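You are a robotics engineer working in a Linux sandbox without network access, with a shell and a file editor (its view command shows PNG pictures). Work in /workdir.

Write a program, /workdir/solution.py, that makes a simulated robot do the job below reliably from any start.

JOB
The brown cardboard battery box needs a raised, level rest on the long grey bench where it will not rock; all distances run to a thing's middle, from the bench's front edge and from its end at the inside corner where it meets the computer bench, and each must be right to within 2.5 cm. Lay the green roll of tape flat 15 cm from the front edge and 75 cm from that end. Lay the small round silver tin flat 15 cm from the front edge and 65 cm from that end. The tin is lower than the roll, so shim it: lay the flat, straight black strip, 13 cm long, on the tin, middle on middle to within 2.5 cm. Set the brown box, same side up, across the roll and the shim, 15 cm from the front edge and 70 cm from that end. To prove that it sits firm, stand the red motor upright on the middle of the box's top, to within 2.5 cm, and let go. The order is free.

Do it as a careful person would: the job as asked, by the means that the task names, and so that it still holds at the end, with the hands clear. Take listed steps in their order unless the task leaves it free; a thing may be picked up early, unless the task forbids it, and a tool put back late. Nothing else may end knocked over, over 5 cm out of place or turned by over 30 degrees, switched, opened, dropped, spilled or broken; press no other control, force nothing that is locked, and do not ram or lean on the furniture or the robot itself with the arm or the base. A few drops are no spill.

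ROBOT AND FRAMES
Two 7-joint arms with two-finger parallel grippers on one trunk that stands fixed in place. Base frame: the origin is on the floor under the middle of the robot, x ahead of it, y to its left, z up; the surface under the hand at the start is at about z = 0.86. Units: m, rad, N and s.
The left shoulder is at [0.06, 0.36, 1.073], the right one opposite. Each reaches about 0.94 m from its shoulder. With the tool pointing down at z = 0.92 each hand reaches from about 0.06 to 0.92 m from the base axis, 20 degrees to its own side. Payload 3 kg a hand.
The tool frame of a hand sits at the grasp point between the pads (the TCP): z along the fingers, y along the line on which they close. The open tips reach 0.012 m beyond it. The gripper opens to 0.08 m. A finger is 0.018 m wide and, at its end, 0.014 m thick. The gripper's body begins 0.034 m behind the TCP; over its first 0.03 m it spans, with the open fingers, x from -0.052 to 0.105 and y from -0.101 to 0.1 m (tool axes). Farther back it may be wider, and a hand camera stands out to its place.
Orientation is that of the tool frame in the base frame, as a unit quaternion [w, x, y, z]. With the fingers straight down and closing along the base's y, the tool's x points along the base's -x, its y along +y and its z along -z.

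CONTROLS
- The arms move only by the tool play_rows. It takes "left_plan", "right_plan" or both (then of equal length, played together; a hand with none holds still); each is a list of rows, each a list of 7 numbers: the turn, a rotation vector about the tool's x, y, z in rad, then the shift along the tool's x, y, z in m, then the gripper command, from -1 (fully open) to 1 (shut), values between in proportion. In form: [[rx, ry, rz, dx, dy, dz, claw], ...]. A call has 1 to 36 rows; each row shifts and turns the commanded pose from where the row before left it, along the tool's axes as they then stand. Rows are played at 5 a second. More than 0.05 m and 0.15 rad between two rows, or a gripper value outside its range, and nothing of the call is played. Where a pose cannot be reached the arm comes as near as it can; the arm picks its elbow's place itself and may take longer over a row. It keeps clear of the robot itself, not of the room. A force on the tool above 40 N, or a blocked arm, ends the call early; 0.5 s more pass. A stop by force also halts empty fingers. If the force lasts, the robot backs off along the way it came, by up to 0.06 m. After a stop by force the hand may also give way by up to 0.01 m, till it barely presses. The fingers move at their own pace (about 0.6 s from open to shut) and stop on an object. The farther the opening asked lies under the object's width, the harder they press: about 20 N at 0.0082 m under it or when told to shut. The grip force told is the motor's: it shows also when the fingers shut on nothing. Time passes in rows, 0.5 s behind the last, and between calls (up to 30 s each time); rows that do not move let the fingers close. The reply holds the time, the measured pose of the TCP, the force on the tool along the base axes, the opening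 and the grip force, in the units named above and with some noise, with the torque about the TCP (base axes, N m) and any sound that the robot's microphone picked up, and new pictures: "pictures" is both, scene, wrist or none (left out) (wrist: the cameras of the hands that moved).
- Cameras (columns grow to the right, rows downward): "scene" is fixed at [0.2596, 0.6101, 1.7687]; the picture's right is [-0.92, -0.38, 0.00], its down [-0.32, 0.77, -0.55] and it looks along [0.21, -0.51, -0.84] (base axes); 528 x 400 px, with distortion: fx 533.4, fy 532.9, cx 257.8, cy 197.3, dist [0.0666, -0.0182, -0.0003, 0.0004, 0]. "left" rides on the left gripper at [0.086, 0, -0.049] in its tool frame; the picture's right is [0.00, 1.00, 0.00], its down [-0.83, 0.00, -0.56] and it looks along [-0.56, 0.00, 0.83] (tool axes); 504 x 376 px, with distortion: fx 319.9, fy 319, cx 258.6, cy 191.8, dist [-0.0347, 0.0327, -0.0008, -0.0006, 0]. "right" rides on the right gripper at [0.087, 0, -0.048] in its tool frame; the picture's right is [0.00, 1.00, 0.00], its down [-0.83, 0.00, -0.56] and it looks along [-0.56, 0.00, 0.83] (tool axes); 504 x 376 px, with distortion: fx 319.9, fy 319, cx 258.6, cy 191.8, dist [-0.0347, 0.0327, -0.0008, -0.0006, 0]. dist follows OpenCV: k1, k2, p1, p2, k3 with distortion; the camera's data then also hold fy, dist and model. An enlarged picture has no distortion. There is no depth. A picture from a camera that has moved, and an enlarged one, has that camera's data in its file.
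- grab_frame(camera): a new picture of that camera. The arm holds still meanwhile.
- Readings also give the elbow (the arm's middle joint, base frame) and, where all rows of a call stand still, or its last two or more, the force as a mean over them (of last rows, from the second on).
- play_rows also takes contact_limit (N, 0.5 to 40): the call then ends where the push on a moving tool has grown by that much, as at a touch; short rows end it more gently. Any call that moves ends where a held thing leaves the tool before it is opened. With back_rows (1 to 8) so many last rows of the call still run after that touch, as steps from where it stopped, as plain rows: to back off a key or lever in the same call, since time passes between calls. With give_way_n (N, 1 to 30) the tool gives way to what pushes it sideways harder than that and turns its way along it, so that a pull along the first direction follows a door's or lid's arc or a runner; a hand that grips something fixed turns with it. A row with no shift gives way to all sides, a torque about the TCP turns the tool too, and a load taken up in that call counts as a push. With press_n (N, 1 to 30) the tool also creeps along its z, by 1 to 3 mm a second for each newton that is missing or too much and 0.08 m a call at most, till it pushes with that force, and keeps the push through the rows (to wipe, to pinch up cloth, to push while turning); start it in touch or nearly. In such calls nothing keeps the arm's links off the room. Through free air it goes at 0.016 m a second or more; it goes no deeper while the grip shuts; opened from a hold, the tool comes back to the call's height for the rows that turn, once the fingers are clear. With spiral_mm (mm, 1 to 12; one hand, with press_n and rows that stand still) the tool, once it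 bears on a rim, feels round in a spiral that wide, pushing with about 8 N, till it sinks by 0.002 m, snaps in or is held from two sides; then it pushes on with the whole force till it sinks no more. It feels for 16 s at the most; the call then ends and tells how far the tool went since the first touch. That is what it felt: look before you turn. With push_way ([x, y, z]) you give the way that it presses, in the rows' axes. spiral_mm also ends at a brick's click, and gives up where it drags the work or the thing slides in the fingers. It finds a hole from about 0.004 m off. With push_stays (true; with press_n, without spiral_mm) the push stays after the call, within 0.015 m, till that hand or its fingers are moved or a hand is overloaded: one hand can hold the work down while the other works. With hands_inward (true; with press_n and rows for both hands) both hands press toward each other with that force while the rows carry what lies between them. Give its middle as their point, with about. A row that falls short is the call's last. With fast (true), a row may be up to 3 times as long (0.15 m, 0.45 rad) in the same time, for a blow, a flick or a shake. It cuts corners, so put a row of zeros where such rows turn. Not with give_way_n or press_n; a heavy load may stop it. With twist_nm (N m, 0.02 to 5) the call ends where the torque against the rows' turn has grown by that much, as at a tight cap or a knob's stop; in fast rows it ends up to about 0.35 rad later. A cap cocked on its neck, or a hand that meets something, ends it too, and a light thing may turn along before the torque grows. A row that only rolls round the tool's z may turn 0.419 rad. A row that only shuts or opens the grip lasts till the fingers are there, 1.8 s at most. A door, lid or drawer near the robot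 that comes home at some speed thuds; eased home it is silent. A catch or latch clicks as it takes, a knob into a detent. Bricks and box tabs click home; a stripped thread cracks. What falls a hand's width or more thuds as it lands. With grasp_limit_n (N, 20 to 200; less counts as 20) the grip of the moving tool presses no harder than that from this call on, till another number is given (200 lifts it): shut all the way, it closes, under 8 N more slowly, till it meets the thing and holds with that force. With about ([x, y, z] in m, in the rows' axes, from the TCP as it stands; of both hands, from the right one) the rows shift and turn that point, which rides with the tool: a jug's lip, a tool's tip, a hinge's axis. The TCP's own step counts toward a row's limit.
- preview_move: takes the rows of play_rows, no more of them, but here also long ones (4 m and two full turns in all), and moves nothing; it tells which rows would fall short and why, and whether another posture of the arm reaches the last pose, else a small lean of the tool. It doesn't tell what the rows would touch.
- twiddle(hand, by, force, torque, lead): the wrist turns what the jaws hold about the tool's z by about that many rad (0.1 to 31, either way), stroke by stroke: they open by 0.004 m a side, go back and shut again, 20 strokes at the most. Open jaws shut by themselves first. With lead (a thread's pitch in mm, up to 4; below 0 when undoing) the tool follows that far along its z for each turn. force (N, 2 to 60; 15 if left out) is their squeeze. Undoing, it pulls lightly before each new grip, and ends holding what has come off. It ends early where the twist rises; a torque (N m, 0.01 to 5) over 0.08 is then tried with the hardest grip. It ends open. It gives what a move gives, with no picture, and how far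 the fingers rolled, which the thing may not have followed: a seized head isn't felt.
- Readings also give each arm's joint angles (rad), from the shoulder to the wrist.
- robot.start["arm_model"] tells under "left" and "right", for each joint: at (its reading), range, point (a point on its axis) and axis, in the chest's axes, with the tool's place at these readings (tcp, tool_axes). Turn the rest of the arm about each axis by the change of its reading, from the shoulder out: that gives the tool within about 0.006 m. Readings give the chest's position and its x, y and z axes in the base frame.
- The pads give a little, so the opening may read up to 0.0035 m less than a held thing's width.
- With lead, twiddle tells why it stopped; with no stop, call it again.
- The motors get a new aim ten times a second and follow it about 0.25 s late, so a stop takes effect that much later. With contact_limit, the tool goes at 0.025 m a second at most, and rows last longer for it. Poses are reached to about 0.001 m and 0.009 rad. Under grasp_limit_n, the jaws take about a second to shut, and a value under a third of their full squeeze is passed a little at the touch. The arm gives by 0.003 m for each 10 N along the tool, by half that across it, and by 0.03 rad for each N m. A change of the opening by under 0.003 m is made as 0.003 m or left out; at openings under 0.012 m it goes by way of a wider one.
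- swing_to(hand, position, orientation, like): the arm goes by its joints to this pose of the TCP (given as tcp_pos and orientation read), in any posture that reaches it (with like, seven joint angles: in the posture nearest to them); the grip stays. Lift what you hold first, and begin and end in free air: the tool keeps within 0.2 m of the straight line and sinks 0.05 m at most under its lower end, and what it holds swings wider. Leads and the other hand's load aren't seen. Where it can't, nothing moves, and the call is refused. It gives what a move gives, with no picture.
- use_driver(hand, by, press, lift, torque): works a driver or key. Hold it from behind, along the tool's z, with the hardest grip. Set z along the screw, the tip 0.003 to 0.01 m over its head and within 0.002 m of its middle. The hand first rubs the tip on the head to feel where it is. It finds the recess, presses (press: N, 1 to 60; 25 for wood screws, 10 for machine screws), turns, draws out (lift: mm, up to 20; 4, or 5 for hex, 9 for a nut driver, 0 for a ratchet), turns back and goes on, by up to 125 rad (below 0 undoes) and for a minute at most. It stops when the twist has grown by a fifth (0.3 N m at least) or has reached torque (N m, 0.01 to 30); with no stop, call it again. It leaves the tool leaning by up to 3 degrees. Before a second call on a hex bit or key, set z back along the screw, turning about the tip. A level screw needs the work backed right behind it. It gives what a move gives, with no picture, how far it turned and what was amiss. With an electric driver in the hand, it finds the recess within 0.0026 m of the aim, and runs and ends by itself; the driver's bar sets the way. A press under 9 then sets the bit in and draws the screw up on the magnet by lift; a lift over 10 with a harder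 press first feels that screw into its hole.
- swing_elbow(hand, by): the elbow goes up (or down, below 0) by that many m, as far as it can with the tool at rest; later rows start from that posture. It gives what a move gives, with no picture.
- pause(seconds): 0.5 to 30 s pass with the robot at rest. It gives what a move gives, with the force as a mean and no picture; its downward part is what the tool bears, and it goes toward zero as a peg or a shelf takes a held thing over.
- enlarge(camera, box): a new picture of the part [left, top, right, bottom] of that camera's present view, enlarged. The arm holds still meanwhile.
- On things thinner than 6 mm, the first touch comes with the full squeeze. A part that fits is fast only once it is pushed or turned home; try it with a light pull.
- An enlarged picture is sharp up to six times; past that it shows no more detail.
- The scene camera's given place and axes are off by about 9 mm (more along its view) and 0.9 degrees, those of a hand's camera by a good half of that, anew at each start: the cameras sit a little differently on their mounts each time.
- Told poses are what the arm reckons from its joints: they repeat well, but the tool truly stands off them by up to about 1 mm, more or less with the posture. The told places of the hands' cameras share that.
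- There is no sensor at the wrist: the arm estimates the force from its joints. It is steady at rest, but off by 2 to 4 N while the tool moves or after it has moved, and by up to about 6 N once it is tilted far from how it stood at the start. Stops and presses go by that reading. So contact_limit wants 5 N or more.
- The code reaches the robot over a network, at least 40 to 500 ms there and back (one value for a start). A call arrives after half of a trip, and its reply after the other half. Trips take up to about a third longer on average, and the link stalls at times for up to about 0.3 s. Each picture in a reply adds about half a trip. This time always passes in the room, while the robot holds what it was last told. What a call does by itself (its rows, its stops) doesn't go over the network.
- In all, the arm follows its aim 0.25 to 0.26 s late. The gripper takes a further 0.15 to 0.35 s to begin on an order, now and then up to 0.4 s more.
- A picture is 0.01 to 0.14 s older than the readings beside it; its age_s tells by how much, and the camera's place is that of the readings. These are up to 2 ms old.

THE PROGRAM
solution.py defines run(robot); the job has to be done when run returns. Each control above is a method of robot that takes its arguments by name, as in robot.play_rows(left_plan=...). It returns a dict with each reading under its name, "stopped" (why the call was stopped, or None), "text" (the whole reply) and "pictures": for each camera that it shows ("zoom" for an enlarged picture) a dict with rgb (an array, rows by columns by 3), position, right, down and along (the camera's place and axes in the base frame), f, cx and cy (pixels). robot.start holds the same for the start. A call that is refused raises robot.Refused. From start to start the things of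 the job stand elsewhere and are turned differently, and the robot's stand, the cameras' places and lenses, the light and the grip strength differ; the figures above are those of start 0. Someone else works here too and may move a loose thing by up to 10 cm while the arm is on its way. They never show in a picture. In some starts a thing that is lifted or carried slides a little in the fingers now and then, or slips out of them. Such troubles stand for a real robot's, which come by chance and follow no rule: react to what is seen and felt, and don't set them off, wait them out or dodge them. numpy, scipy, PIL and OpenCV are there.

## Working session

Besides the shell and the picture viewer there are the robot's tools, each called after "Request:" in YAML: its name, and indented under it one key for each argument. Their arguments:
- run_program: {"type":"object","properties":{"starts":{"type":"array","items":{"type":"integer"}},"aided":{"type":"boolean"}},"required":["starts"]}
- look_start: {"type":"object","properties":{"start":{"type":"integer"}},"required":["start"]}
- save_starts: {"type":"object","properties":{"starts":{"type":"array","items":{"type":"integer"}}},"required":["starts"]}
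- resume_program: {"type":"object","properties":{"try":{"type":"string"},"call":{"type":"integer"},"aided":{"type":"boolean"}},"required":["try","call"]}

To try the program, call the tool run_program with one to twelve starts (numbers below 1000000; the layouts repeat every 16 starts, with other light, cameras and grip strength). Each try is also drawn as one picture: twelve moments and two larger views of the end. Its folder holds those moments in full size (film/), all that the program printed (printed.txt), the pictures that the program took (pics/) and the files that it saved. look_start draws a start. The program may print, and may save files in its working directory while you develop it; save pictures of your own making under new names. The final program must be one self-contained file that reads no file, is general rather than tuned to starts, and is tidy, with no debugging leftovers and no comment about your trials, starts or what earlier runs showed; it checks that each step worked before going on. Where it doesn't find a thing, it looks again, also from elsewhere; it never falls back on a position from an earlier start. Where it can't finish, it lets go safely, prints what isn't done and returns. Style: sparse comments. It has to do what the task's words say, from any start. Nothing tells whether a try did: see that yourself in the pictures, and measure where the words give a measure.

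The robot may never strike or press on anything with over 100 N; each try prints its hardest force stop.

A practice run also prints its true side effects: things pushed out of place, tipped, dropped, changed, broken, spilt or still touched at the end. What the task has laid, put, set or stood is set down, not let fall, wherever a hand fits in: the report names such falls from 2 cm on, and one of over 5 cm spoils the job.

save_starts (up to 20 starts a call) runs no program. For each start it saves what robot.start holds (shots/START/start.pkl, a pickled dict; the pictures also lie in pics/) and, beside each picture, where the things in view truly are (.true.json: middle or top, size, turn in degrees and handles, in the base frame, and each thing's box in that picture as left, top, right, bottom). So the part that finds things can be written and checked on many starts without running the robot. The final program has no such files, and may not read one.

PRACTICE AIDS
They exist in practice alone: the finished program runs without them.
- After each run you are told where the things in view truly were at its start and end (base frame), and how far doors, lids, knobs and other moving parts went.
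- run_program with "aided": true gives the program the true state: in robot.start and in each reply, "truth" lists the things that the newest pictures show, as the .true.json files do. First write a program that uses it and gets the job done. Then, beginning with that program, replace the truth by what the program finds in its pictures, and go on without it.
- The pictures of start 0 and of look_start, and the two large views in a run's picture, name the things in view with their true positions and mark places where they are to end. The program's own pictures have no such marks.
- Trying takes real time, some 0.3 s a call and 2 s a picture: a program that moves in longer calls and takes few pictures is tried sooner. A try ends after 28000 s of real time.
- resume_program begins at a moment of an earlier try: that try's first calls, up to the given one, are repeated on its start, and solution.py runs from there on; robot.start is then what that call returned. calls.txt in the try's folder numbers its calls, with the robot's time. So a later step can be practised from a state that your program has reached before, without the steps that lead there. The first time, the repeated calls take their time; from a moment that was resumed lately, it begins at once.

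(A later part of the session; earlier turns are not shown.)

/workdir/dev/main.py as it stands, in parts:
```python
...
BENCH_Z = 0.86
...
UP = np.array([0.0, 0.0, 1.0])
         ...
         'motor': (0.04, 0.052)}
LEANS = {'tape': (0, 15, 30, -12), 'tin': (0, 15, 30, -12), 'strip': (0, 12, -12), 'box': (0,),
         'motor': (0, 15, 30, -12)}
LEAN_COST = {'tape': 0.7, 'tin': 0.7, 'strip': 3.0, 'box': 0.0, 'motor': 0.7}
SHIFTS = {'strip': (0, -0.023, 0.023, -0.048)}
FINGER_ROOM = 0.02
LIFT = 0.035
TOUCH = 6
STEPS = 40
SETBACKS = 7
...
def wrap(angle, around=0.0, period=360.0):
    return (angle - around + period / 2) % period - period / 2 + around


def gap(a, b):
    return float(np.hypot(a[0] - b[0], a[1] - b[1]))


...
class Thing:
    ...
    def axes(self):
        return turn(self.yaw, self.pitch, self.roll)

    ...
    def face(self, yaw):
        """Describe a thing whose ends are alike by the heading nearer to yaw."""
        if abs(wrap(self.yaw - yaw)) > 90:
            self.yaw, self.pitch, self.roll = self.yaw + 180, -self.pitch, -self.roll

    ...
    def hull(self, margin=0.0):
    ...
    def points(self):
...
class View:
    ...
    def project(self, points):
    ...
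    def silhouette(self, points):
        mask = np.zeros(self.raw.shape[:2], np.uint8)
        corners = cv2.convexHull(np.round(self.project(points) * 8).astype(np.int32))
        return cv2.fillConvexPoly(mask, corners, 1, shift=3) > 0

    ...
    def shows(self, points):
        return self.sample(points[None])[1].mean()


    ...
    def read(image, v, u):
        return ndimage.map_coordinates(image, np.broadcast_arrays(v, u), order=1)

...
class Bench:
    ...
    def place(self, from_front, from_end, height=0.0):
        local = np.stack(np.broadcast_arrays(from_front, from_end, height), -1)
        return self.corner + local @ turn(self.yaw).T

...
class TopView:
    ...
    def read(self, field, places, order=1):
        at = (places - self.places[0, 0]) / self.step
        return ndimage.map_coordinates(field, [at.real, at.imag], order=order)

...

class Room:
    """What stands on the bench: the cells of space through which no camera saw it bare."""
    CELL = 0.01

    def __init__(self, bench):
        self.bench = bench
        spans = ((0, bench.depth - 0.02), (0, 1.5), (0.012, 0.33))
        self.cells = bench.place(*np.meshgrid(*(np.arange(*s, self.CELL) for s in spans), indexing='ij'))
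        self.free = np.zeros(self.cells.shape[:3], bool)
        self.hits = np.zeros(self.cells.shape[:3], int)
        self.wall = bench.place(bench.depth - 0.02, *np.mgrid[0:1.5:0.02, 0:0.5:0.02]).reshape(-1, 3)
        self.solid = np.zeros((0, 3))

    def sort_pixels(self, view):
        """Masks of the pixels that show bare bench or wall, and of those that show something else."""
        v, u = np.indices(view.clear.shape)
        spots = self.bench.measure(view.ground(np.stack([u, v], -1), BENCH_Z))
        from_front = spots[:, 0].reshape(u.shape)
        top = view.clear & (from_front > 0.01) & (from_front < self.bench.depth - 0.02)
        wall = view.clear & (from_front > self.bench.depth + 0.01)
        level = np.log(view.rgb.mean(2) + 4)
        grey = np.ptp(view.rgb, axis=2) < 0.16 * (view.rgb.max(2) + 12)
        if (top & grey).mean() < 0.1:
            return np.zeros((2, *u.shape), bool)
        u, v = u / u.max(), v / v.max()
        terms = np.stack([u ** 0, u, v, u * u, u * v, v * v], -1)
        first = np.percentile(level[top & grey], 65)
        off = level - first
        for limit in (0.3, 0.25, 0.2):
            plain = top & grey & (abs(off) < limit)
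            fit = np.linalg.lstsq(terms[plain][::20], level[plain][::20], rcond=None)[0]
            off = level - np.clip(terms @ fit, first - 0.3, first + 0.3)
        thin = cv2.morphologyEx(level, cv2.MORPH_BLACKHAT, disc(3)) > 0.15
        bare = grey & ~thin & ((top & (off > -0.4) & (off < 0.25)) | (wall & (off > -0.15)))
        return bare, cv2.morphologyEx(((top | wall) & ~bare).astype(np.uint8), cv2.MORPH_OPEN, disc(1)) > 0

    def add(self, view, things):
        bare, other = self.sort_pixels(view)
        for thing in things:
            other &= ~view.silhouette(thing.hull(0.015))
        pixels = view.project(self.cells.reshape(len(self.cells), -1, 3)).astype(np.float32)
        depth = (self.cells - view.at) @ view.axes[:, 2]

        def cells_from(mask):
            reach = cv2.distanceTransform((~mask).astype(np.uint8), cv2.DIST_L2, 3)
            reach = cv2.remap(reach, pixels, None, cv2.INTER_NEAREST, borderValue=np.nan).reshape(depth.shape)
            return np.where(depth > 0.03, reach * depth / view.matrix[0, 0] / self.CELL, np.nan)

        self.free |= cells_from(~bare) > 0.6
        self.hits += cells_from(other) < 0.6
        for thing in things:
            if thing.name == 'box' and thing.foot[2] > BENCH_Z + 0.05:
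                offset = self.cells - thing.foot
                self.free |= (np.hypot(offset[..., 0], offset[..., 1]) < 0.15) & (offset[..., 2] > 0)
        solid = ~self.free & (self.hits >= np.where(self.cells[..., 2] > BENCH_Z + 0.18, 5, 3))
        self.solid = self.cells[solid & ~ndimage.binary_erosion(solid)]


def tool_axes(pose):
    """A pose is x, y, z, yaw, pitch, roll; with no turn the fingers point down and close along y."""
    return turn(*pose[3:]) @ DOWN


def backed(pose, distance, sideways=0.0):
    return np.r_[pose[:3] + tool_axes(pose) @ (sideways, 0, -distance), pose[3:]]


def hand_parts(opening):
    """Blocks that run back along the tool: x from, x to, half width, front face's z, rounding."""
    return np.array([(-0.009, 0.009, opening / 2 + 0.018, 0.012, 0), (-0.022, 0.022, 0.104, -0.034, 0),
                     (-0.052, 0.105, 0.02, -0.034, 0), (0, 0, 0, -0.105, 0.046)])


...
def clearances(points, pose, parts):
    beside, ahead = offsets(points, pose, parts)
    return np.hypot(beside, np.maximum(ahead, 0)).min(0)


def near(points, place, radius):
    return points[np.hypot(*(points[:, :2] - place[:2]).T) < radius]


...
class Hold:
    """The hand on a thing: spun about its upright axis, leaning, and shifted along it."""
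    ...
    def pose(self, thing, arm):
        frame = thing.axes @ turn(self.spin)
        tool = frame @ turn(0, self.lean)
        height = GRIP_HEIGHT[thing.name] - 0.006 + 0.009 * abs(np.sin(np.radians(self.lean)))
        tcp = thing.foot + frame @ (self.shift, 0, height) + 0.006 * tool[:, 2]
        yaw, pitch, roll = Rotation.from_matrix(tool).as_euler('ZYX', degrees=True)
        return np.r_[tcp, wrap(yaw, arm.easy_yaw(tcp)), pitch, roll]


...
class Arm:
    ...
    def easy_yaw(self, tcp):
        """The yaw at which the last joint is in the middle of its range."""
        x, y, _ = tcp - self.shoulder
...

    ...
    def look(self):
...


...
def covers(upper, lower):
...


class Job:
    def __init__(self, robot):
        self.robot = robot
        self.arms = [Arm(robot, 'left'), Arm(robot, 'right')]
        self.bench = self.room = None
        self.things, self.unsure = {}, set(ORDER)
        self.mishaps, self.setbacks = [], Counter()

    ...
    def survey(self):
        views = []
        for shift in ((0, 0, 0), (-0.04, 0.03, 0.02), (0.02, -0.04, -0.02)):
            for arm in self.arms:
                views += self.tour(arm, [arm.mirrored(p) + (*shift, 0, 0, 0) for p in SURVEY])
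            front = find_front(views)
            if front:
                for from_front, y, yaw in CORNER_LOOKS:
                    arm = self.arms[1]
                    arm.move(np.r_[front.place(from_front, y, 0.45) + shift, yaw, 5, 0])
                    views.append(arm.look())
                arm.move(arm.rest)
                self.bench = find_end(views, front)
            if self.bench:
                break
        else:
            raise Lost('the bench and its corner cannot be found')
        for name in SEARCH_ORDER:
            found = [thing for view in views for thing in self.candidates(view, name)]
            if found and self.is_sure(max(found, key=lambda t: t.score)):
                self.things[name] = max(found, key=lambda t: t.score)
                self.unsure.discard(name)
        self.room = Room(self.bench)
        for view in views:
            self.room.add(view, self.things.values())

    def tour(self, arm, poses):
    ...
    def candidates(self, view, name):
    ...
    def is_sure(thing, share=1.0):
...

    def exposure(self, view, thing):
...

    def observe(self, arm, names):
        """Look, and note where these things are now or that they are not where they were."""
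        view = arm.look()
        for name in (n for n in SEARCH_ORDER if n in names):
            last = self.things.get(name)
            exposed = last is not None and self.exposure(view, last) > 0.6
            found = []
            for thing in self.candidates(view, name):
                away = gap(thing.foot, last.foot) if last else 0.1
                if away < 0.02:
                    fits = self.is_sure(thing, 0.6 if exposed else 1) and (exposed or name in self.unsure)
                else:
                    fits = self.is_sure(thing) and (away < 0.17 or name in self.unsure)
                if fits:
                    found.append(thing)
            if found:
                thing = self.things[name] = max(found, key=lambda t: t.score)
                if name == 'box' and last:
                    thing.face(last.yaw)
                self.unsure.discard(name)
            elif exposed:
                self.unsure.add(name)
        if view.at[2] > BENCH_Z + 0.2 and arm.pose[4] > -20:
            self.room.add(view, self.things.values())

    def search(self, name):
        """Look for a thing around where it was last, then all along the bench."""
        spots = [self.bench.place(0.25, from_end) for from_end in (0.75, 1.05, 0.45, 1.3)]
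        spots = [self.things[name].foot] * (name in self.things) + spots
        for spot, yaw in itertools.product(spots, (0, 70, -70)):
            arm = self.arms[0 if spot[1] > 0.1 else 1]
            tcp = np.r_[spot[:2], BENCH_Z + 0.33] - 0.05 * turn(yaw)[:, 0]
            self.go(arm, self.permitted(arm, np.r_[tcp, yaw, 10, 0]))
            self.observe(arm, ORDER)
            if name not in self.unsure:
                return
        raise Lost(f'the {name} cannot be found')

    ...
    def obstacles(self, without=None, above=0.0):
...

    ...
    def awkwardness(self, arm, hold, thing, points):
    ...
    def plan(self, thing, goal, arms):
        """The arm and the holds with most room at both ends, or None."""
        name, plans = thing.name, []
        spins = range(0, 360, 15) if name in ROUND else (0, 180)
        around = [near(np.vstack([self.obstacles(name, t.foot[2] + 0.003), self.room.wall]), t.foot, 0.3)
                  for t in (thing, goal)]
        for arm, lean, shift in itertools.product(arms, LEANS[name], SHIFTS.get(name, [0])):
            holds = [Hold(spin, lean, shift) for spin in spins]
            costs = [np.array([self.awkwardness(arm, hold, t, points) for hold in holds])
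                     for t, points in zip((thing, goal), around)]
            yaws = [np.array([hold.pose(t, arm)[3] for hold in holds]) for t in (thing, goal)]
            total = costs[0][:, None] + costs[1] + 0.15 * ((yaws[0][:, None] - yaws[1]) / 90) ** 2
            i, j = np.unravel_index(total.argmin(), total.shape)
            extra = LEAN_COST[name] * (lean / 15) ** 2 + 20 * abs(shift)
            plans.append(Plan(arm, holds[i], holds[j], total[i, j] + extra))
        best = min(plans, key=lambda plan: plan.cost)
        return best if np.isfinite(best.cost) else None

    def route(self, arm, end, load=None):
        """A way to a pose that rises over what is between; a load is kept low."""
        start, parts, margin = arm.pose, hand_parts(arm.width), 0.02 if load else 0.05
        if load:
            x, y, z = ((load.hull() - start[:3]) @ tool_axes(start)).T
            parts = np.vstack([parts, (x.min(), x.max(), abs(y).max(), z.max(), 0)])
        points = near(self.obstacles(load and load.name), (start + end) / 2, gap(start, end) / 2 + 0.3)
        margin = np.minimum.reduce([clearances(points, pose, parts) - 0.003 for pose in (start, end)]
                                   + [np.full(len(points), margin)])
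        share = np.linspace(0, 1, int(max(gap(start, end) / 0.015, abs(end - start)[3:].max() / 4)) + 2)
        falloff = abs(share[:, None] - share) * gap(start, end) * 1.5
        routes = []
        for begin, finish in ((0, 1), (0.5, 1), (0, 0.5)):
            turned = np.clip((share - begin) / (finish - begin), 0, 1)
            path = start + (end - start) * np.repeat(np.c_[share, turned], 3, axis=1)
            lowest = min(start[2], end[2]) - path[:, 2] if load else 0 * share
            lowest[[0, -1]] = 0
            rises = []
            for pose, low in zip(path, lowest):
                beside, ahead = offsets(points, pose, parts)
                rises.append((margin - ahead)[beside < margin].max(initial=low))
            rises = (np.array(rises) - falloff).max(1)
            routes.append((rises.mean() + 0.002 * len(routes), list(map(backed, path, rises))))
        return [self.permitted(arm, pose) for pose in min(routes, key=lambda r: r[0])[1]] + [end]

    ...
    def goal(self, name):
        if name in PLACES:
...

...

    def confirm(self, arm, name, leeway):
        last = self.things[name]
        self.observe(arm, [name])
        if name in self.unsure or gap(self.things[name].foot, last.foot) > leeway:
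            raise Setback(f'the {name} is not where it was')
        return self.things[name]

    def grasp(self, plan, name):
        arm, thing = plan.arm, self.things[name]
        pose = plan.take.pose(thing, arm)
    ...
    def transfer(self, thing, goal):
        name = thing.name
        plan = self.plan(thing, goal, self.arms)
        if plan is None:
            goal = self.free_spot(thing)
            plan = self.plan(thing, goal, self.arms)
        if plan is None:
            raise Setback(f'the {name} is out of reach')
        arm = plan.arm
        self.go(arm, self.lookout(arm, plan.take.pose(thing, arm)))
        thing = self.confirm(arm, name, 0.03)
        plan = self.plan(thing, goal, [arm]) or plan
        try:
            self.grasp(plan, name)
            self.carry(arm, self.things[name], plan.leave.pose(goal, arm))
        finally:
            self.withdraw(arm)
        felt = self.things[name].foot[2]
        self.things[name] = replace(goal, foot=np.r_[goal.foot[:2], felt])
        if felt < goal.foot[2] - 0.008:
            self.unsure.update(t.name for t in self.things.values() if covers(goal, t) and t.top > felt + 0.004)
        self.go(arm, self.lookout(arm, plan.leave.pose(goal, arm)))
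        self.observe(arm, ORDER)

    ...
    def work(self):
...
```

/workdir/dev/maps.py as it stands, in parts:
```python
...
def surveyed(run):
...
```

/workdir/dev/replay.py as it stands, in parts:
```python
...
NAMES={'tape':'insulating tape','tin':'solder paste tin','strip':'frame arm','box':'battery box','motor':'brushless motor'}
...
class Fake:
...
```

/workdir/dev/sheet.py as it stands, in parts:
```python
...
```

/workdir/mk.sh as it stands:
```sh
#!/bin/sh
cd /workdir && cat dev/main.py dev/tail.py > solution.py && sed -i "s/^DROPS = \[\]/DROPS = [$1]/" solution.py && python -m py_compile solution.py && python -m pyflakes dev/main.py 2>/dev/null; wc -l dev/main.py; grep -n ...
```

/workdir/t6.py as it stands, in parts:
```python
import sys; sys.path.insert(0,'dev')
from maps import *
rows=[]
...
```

View /workdir/v.png

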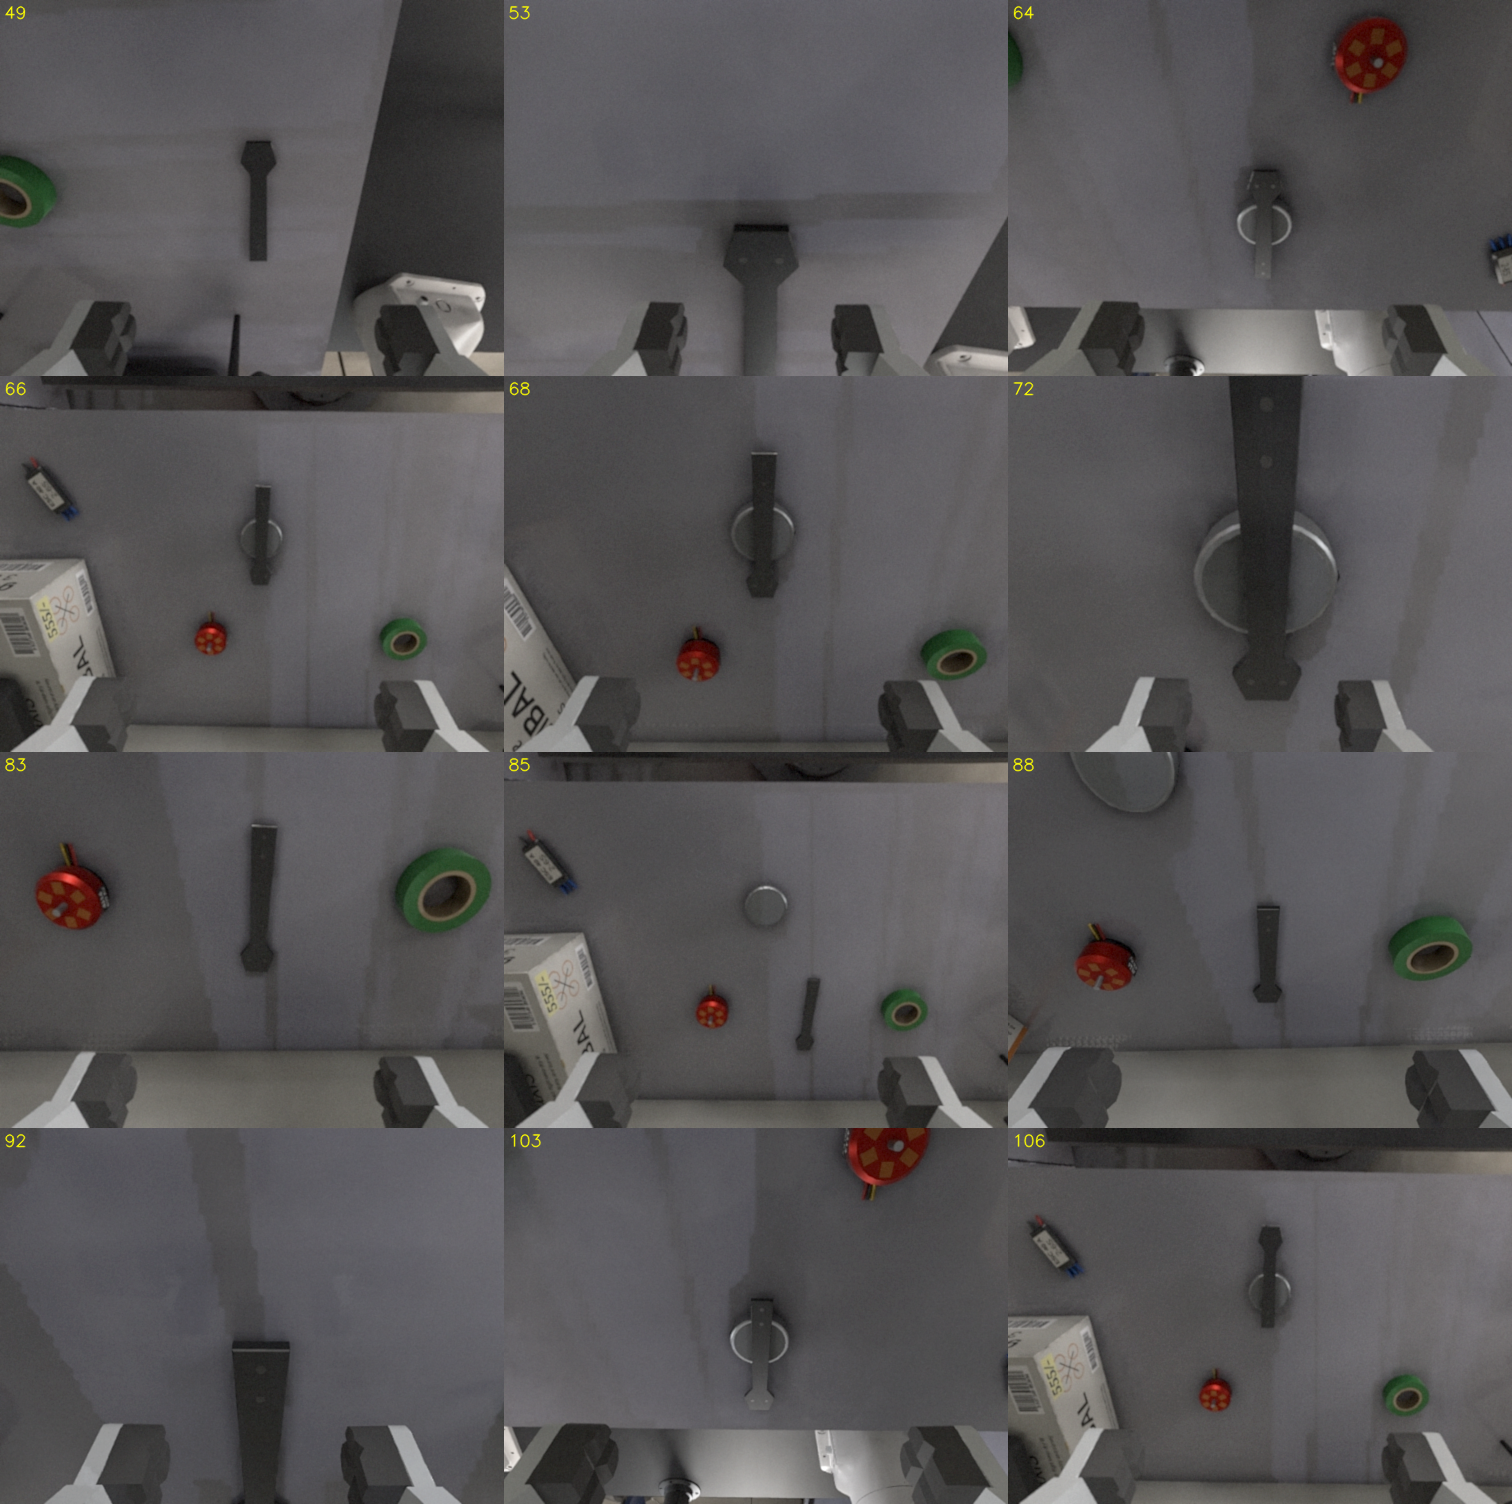

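```bash
cd /workdir && cat > trace.py <<'EOF'
import sys; sys.path.insert(0,'dev')
from replay import *
run=sys.argv[1]; names=sys.argv[2:] or M.ORDER
r=Fake(run); j=M.Job(r)
old=M.Job.observe
def obs(self,arm,ns):
    old(self,arm,ns)
    T={k:t for k,nm in NAMES.items() for t in r.log[r.n][2].get('truth',[]) if t['name']==nm}
    s=''
    for n in names:
        if n in ns and n in self.things:
            t=self.things[n]; e=(t.middle-T[n]['centre'])*1000 if n in T else np.full(3,np.nan)
            s+=' | %s%s e(%.0f %.0f %.0f) y%.0f t%.0f s%.2f'%(n,'?'*(n in self.unsure),*e,t.yaw,t.tilt,t.score)
    if s: print(r.n,s)
M.Job.observe=obs
try: j.survey(); j.work()
except End as e: print('end',e)
EOF
python trace.py 009_start2 tin strip | head -12; python trace.py 009_start3 tin strip | head -12;  python trace.py 009_start14 tin strip | head -12
```

```text
33  | tin e(1 -2 0) y0 t0 s0.56
36  | tin e(2 0 0) y0 t0 s0.71
47  | tin e(1 -2 0) y0 t0 s0.42 | strip e(1 -2 0) y-90 t0 s0.74
49  | strip e(1 -2 0) y-90 t0 s0.77
53  | strip e(2 -4 0) y-91 t0 s0.52
64  | tin e(4 -0 0) y0 t0 s0.52 | strip? e(4 -2 -3) y-0 t0 s1.00
66  | tin? e(4 -0 0) y0 t0 s0.52 | strip e(2 -1 0) y-1 t0 s0.52
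68  | strip e(2 -1 0) y-2 t0 s0.51
72  | strip e(0 0 0) y-1 t0 s0.47
83  | tin? e(9 -5 0) y0 t0 s0.52 | strip e(-2 0 0) y-4 t0 s0.64
85  | tin e(-2 -2 0) y0 t0 s0.51 | strip e(-2 -1 0) y-4 t0 s0.66
88  | strip e(-4 -1 0) y-4 t0 s0.66
33  | tin e(-1 -2 0) y0 t0 s0.61
36  | tin e(1 -0 0) y0 t0 s0.61
47  | tin e(-2 -1 0) y0 t0 s0.62 | strip e(1 0 0) y-90 t0 s0.75
49  | strip e(0 -2 0) y-90 t0 s0.80
53  | strip e(-0 -4 0) y-90 t0 s0.51
64  | tin? e(-2 -1 0) y0 t0 s0.62 | strip e(-0 -1 0) y180 t0 s0.61
66  | strip e(0 -1 0) y180 t0 s0.65
70  | strip e(1 -0 0) y180 t0 s0.66
81  | tin? e(-2 -1 0) y0 t0 s0.62 | strip e(-1 -0 0) y180 t0 s0.79
83  | tin e(3 -0 0) y0 t0 s0.59 | strip e(-2 -1 0) y180 t0 s0.74
85  | strip e(-1 -0 0) y181 t0 s0.78
89  | strip e(2 0 0) y180 t0 s0.78
33  | tin e(-1 -2 0) y0 t0 s0.62
36  | tin e(1 -1 0) y0 t0 s0.62
Setback: the tin slipped out of the fingers.
45  | tin e(-2 -2 0) y0 t0 s0.45 | strip e(-0 -1 0) y-90 t0 s0.76
47  | tin e(-2 -1 0) y0 t0 s0.61
50  | tin e(-0 -1 0) y0 t0 s0.45
61  | tin e(-1 -0 0) y0 t0 s0.53 | strip e(-0 -1 0) y-90 t0 s0.76
63  | strip e(1 -1 0) y-90 t0 s0.77
67  | strip? e(42 73 0) y-90 t0 s0.77
Setback: the strip is not where it was.
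71  | tin e(2 -2 0) y0 t0 s0.40 | strip e(-0 0 0) y-88 t0 s0.76
73  | strip e(1 -1 0) y-88 t0 s0.78
```

```bash
cd /workdir && python trace.py 009_start2 strip | sed -n 10,16p; python - <<'EOF'
s=open('dev/main.py').read()
def rep(a,b,n=1):
    global s
    assert s.count(a)==n,(a,s.count(a))
    s=s.replace(a,b)
a=s.index("class Room:"); b=s.index("    def sort_pixels")
s=s[:a]+'''class Room:
    """What stands on the bench: cells that no camera saw through and several saw something in."""
    CELL = 0.01

    def __init__(self, bench, views, things):
        self.bench = bench
        self.wall = bench.place(bench.depth - 0.02, *np.mgrid[0:1.5:0.02, 0:0.5:0.02]).reshape(-1, 3)
        spans = ((0, bench.depth - 0.02), (0, 1.5), (0.012, 0.33))
        self.solid = bench.place(*np.meshgrid(*(np.arange(*s, self.CELL) for s in spans))).reshape(-1, 3)
        for thing in things:
            if thing.foot[2] > BENCH_Z + 0.05:
                offset = self.solid - thing.foot
                self.solid = self.solid[(np.hypot(*offset[:, :2].T) > 0.15) | (offset[:, 2] < 0)]
        for view in views:
            self.carve(view)
        hits = 0
        for view in views:
            other = self.sort_pixels(view)[1]
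            for thing in things:
                other &= ~view.silhouette(thing.hull(0.015))
            hits += self.cells_from(view, other) < 0.6
        self.solid = self.solid[hits >= np.where(self.solid[:, 2] > BENCH_Z + 0.18, 5, 3)]

'''+s[b:]
a=s.index("    def add(self, view, things):"); b=s.index("def tool_axes")
s=s[:a]+'''    def cells_from(self, view, mask):
        """By how many cell widths each cell misses the masked pixels; NaN if it is out of view."""
        reach = cv2.distanceTransform((~mask).astype(np.uint8), cv2.DIST_L2, 3)
        reach = ndimage.map_coordinates(reach, view.project(self.solid).T[::-1], order=0, cval=np.nan)
        depth = (self.solid - view.at) @ view.axes[:, 2]
        return np.where(depth > 0.03, reach * depth / view.matrix[0, 0] / self.CELL, np.nan)

    def carve(self, view):
        self.solid = self.solid[~(self.cells_from(view, ~self.sort_pixels(view)[0]) > 0.6)]


'''+s[b:]
rep("""        self.room = Room(self.bench)
        for view in views:
            self.room.add(view, self.things.values())
""","""        self.room = Room(self.bench, views, self.things.values())
""")
rep("self.room.add(view, self.things.values())","self.room.carve(view)")
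rep("'strip': (0, 12, -12), 'box': (0,),\n         'motor'","'strip': (0,), 'box': (0,),\n         'motor'")
rep("LEAN_COST = {'tape': 0.7, 'tin': 0.7, 'strip': 3.0, 'box': 0.0, 'motor': 0.7}\n","")
rep("extra = LEAN_COST[name] * (lean / 15) ** 2 + 20 * abs(shift)","extra = (lean / 18) ** 2 + (shift / 0.033) ** 2")
rep("""        self.things[name] = replace(goal, foot=np.r_[goal.foot[:2], felt])
        if felt < goal.foot[2] - 0.008:
            self.unsure.update(t.name for t in self.things.values() if covers(goal, t) and t.top > felt + 0.004)
""","""        if felt < goal.foot[2] - 0.008 - 0.15 * abs(plan.leave.shift):
            self.unsure.update(t.name for t in self.things.values() if covers(goal, t) and t.top > felt)
            goal.foot[2] = felt
        self.things[name] = goal
""")
rep("""        self.observe(arm, [name])
        if name in self.unsure or gap(self.things[name].foot, last.foot) > leeway:
""","""        self.observe(arm, [name])
        if name in self.unsure:
            if any(gap(last.foot, spot) < 0.01 for spot in self.glare):
                self.unsure.discard(name)
            self.glare.append(last.foot)
        if name in self.unsure or gap(self.things[name].foot, last.foot) > leeway:
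""")
rep("""    def confirm(self, arm, name, leeway):
""",'''    def confirm(self, arm, name, leeway):
        """A thing that was missed at a spot and then seen there from elsewhere is only in glare."""
''')
rep("self.mishaps, self.setbacks = [], Counter()","self.mishaps, self.glare, self.setbacks = [], [], Counter()")
open('dev/main.py','w').write(s)
EOF
cat > t7.py <<'EOF'
import sys; sys.path.insert(0,'dev')
from replay import *
import time
for run in ['009_start2','009_start3','009_start5','009_start14']:
    r=Fake(run); j=M.Job(r); t=time.time(); j.survey(); print(run,'survey %.1fs'%(time.time()-t),len(j.room.solid))
    th=j.things['strip']; goal=j.goal('strip'); arm=j.arms[1]
    pts=M.near(np.vstack([j.obstacles('strip',th.foot[2]+.003),j.room.wall]),th.foot,.3)
    for sh in (0,-.023,-.048):
        for spin in (0,180):
            h=M.Hold(spin,0,sh); p=h.pose(th,arm)
            if abs(p[3]-90)<20: print(sh,'cost %.2f'%j.awkwardness(arm,h,th,pts),'clear %.3f'%M.clearances(pts,p,M.hand_parts(.048)).min())
    t=time.time(); pl=j.plan(th,goal,j.arms); print(pl.take,pl.leave,'%.2f %.1fs'%(pl.cost,time.time()-t))
    th=j.things['box']; goal=j.goal('box'); t=time.time(); pl=j.plan(th,goal,j.arms); arm=pl.arm
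    arm.pose=M.backed(pl.take.pose(th,arm),.035); arm.width=.074
    p=np.array(j.route(arm,M.backed(pl.leave.pose(goal,arm),.035),M.replace(th,foot=th.foot+.035*M.UP)))
    print(((p[::2,2]-.86-.04)*100).round().astype(int),p[::2,3].round().astype(int),'%.1fs'%(time.time()-t))
EOF
python t7.py
```

```text
88  | strip e(-4 -1 0) y-4 t0 s0.66
92  | strip e(-17 1 0) y-3 t0 s0.44
103  | strip? e(17 -1 1) y-0 t0 s1.00
106  | strip e(2 -0 0) y179 t0 s0.57
109  | strip e(1 -1 0) y179 t0 s0.60
113  | strip e(0 -1 0) y179 t0 s0.48
124  | strip e(-0 -2 0) y180 t0 s0.61
009_start2 survey 29.8s 12432
0 cost 5.83 clear 0.007
-0.023 cost 1.19 clear 0.018
-0.048 cost 0.20 clear 0.041
Hold(spin=180, lean=0, shift=-0.023) Hold(spin=0, lean=0, shift=-0.023) 1.82 0.0s
[16 15 19 22 24 24 22 17 16 11  9  5  5  5  5  5  5  5  5] [  3   3   3   3   3   3   3   3   3   1 -10 -21 -31 -42 -53 -63 -74 -85
 -90] 0.1s
009_start3 survey 33.6s 12976
0 cost 8.72 clear 0.001
-0.023 cost 1.78 clear 0.016
-0.048 cost 0.20 clear 0.039
Hold(spin=180, lean=0, shift=-0.023) Hold(spin=0, lean=0, shift=-0.023) 2.42 0.0s
[16 14 17 21 24 26 27 26 21 16 11  6  5  5  5  5  5  5  5] [  3  -8 -18 -29 -40 -50 -61 -71 -82 -90 -90 -90 -90 -90 -90 -90 -90 -90
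 -90] 0.1s
009_start5 survey 33.3s 13241
0 cost 10.48 clear 0.000
-0.023 cost 3.33 clear 0.010
-0.048 cost 0.20 clear 0.027
Hold(spin=180, lean=0, shift=-0.048) Hold(spin=0, lean=0, shift=-0.048) 2.47 0.0s
[16 14 16 18 18 19 21 19 14 10  9  5  5  5  5  5  5  5  5] [  4  -1  -7 -12 -17 -23 -28 -34 -39 -44 -50 -55 -60 -66 -71 -76 -82 -87
 -90] 0.1s
009_start14 survey 33.8s 12873
0 cost 12.33 clear 0.000
-0.023 cost 3.79 clear 0.013
-0.048 cost 0.20 clear 0.029
Hold(spin=180, lean=0, shift=-0.048) Hold(spin=0, lean=0, shift=-0.048) 2.47 0.0s
[16 14 18 20 20 19 17 14 13 11  9  7  5  5  5  5  5  5  5] [  3  -2  -7 -13 -18 -23 -29 -34 -39 -45 -50 -55 -61 -66 -71 -77 -82 -87
 -90] 0.1s
```

```bash
cd /workdir && python - <<'EOF'
s=open('dev/main.py').read()
def rep(a,b,n=1):
    global s
    assert s.count(a)==n,(a,s.count(a))
    s=s.replace(a,b)
a=s.index("    def observe(self"); b=s.index("    def search(self")
s=s[:a]+'''    def sighting(self, view, name, exposed):
        """The best candidate; a weak one counts only where the thing was last."""
        last, found = self.things.get(name), []
        for thing in self.candidates(view, name):
            away = gap(thing.foot, last.foot) if last else np.inf
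            if away > 0.02:
                if self.is_sure(thing) and (away < 0.17 or name in self.unsure):
                    found.append(thing)
            elif self.is_sure(thing, 0.6 if exposed else 1) and (exposed or name in self.unsure):
                cut_off = name == 'strip' and view.shows(thing.points()) < 0.9
                found.append(replace(last, score=thing.score) if cut_off else thing)
        return max(found, key=lambda t: t.score, default=None)

    def observe(self, arm, names):
        """Look, and note where these things are now or that they are not where they were."""
        view = arm.look()
        for name in (n for n in SEARCH_ORDER if n in names):
            last = self.things.get(name)
            exposed = last is not None and self.exposure(view, last) > 0.6
            thing = self.sighting(view, name, exposed)
            if thing:
                if name == 'box' and last:
                    thing.face(last.yaw)
                self.things[name] = thing
                self.unsure.discard(name)
            elif exposed:
                self.unsure.add(name)
        if view.at[2] > BENCH_Z + 0.2 and arm.pose[4] > -20:
            self.room.carve(view)

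'''+s[b:]
rep("""        for begin, finish in ((0, 1), (0.5, 1), (0, 0.5)):
            turned = np.clip((share - begin) / (finish - begin), 0, 1)
            path = start + (end - start) * np.repeat(np.c_[share, turned], 3, axis=1)
""","""        aside = np.outer(np.sin(np.pi * share), np.cross(end[:3] - start[:3], UP))
        for (begin, finish), bow in itertools.product(((0, 1), (0.5, 1), (0, 0.5)), BOWS if load else [0]):
            turned = np.clip((share - begin) / (finish - begin), 0, 1)
            path = start + (end - start) * np.repeat(np.c_[share, turned], 3, axis=1)
            path[:, :3] += bow * aside
""")
rep("routes.append((rises.mean() + 0.002 * len(routes), list(map(backed, path, rises))))",
    "cost = rises.mean() + 0.002 * (1 - finish + begin) + 0.02 * abs(bow)\n            routes.append((cost, list(map(backed, path, rises))))")
rep("LIFT = 0.035\n","LIFT = 0.035\nBOWS = (0, -0.1, 0.1, -0.2, 0.2)\n")
rep("""        return np.r_[tcp, wrap(yaw, arm.easy_yaw(tcp)), pitch, roll]""","""        return np.r_[tcp, wrap(yaw, arm.easy_yaw(tcp)), pitch, roll]""")
open('dev/main.py','w').write(s)
t=open('t7.py').read()
t=t.replace("r=Fake(run); j=M.Job(r); t=time.time(); j.survey();","t=time.time(); j,V,n=surveyed(run);").replace("from replay","from maps").replace("p[::2,3].round().astype(int),","p[::2,3].round().astype(int),((p[::2,0]-j.bench.corner[0])*100).round().astype(int),")
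open('t7.py','w').write("import numpy as np; np.set_printoptions(linewidth=200)\n"+t)
EOF
rm /tmp/008*.pkl; python t7.py | grep -v cost
```

```text
009_start2 survey 30.9s 12432
Hold(spin=180, lean=0, shift=-0.023) Hold(spin=0, lean=0, shift=-0.023) 1.82 0.0s
[16 13 14 18 20 17 13 12  7  5  5  5  5  5  5  5  5  5  5] [  3  -7 -18 -29 -39 -50 -61 -71 -82 -90 -90 -90 -90 -90 -90 -90 -90 -90 -90] [27 27 27 27 28 27 27 27 27 26 25 24 23 22 21 19 18 16 15] 0.3s
009_start3 survey 30.8s 12976
Hold(spin=180, lean=0, shift=-0.023) Hold(spin=0, lean=0, shift=-0.023) 2.42 0.0s
[16 14 14 17 19 17 14 12 12  9  5  5  5  5  5  5  5  5  5] [  3  -8 -18 -29 -40 -50 -61 -71 -82 -90 -90 -90 -90 -90 -90 -90 -90 -90 -90] [26 27 27 27 27 27 27 27 26 26 25 24 23 22 20 19 17 16 15] 0.3s
009_start5 survey 30.3s 13241
Hold(spin=180, lean=0, shift=-0.048) Hold(spin=0, lean=0, shift=-0.048) 2.47 0.0s
[16 14 16 18 18 19 21 19 14 10  9  5  5  5  5  5  5  5  5] [  4  -1  -7 -12 -17 -23 -28 -34 -39 -44 -50 -55 -60 -66 -71 -76 -82 -87 -90] [26 25 25 24 23 23 22 21 21 20 20 19 18 18 17 16 16 15 15] 0.4s
009_start14 survey 31.2s 12873
Hold(spin=180, lean=0, shift=-0.048) Hold(spin=0, lean=0, shift=-0.048) 2.47 0.0s
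[16 15 19 19 19 19 17 14 12  7  5  5  5  5  5  5  5  5  5] [  3  -7 -18 -29 -39 -50 -61 -71 -82 -90 -90 -90 -90 -90 -90 -90 -90 -90 -90] [26 27 27 27 27 27 27 27 26 26 25 24 23 21 20 19 17 16 15] 0.3s
```

```bash
cd /workdir && python - <<'EOF'
s=open('dev/main.py').read()
def rep(a,b,n=1):
    global s
    assert s.count(a)==n,(a,s.count(a))
    s=s.replace(a,b)
rep("""            rises = (np.array(rises) - falloff).max(1)
""","""            heights = path[:, 2] + (np.array(rises) - falloff).max(1)
            rises = np.minimum(np.maximum.accumulate(heights), np.maximum.accumulate(heights[::-1])[::-1])
            rises -= path[:, 2]
""")
rep("0.02 if load else 0.05","0.025 if load else 0.05")
open('dev/main.py','w').write(s)
EOF
python t7.py | grep -v cost; ./mk.sh "('strip',.7,.95),('box',.3,.95),('motor',.5,.95)"
```

```text
009_start2 survey 0.1s 12432
Hold(spin=180, lean=0, shift=-0.023) Hold(spin=0, lean=0, shift=-0.023) 1.82 0.0s
[16 16 16 19 21 18 14 14 10  5  5  5  5  5  5  5  5  5  5] [  3  -7 -18 -29 -39 -50 -61 -71 -82 -90 -90 -90 -90 -90 -90 -90 -90 -90 -90] [27 27 27 27 28 27 27 27 27 26 25 24 23 22 21 19 18 16 15] 0.3s
009_start3 survey 0.1s 12976
Hold(spin=180, lean=0, shift=-0.023) Hold(spin=0, lean=0, shift=-0.023) 2.42 0.0s
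[16 16 16 18 20 17 15 15 12 10  5  5  5  5  5  5  5  5  5] [  3  -8 -18 -29 -40 -50 -61 -71 -82 -90 -90 -90 -90 -90 -90 -90 -90 -90 -90] [26 27 27 27 27 27 27 27 26 26 25 24 23 22 20 19 17 16 15] 0.3s
009_start5 survey 0.0s 13241
Hold(spin=180, lean=0, shift=-0.048) Hold(spin=0, lean=0, shift=-0.048) 2.47 0.0s
[16 16 17 21 21 22 22 19 15 12 10  7  5  5  5  5  5  5  5] [  4  -1  -7 -12 -17 -23 -28 -34 -39 -44 -50 -55 -60 -66 -71 -76 -82 -87 -90] [26 25 25 24 23 23 22 21 21 20 20 19 18 18 17 16 16 15 15] 0.3s
009_start14 survey 0.0s 12873
Hold(spin=180, lean=0, shift=-0.048) Hold(spin=0, lean=0, shift=-0.048) 2.47 0.0s
[16 16 20 20 20 20 20 17 12 10  5  5  5  5  5  5  5  5  5] [  3  -7 -18 -29 -39 -50 -61 -71 -82 -90 -90 -90 -90 -90 -90 -90 -90 -90 -90] [26 27 27 27 27 27 27 27 26 26 25 24 23 21 20 19 17 16 15] 0.3s
1171 dev/main.py
1176:DROPS = [('strip',.7,.95),('box',.3,.95),('motor',.5,.95)]
```

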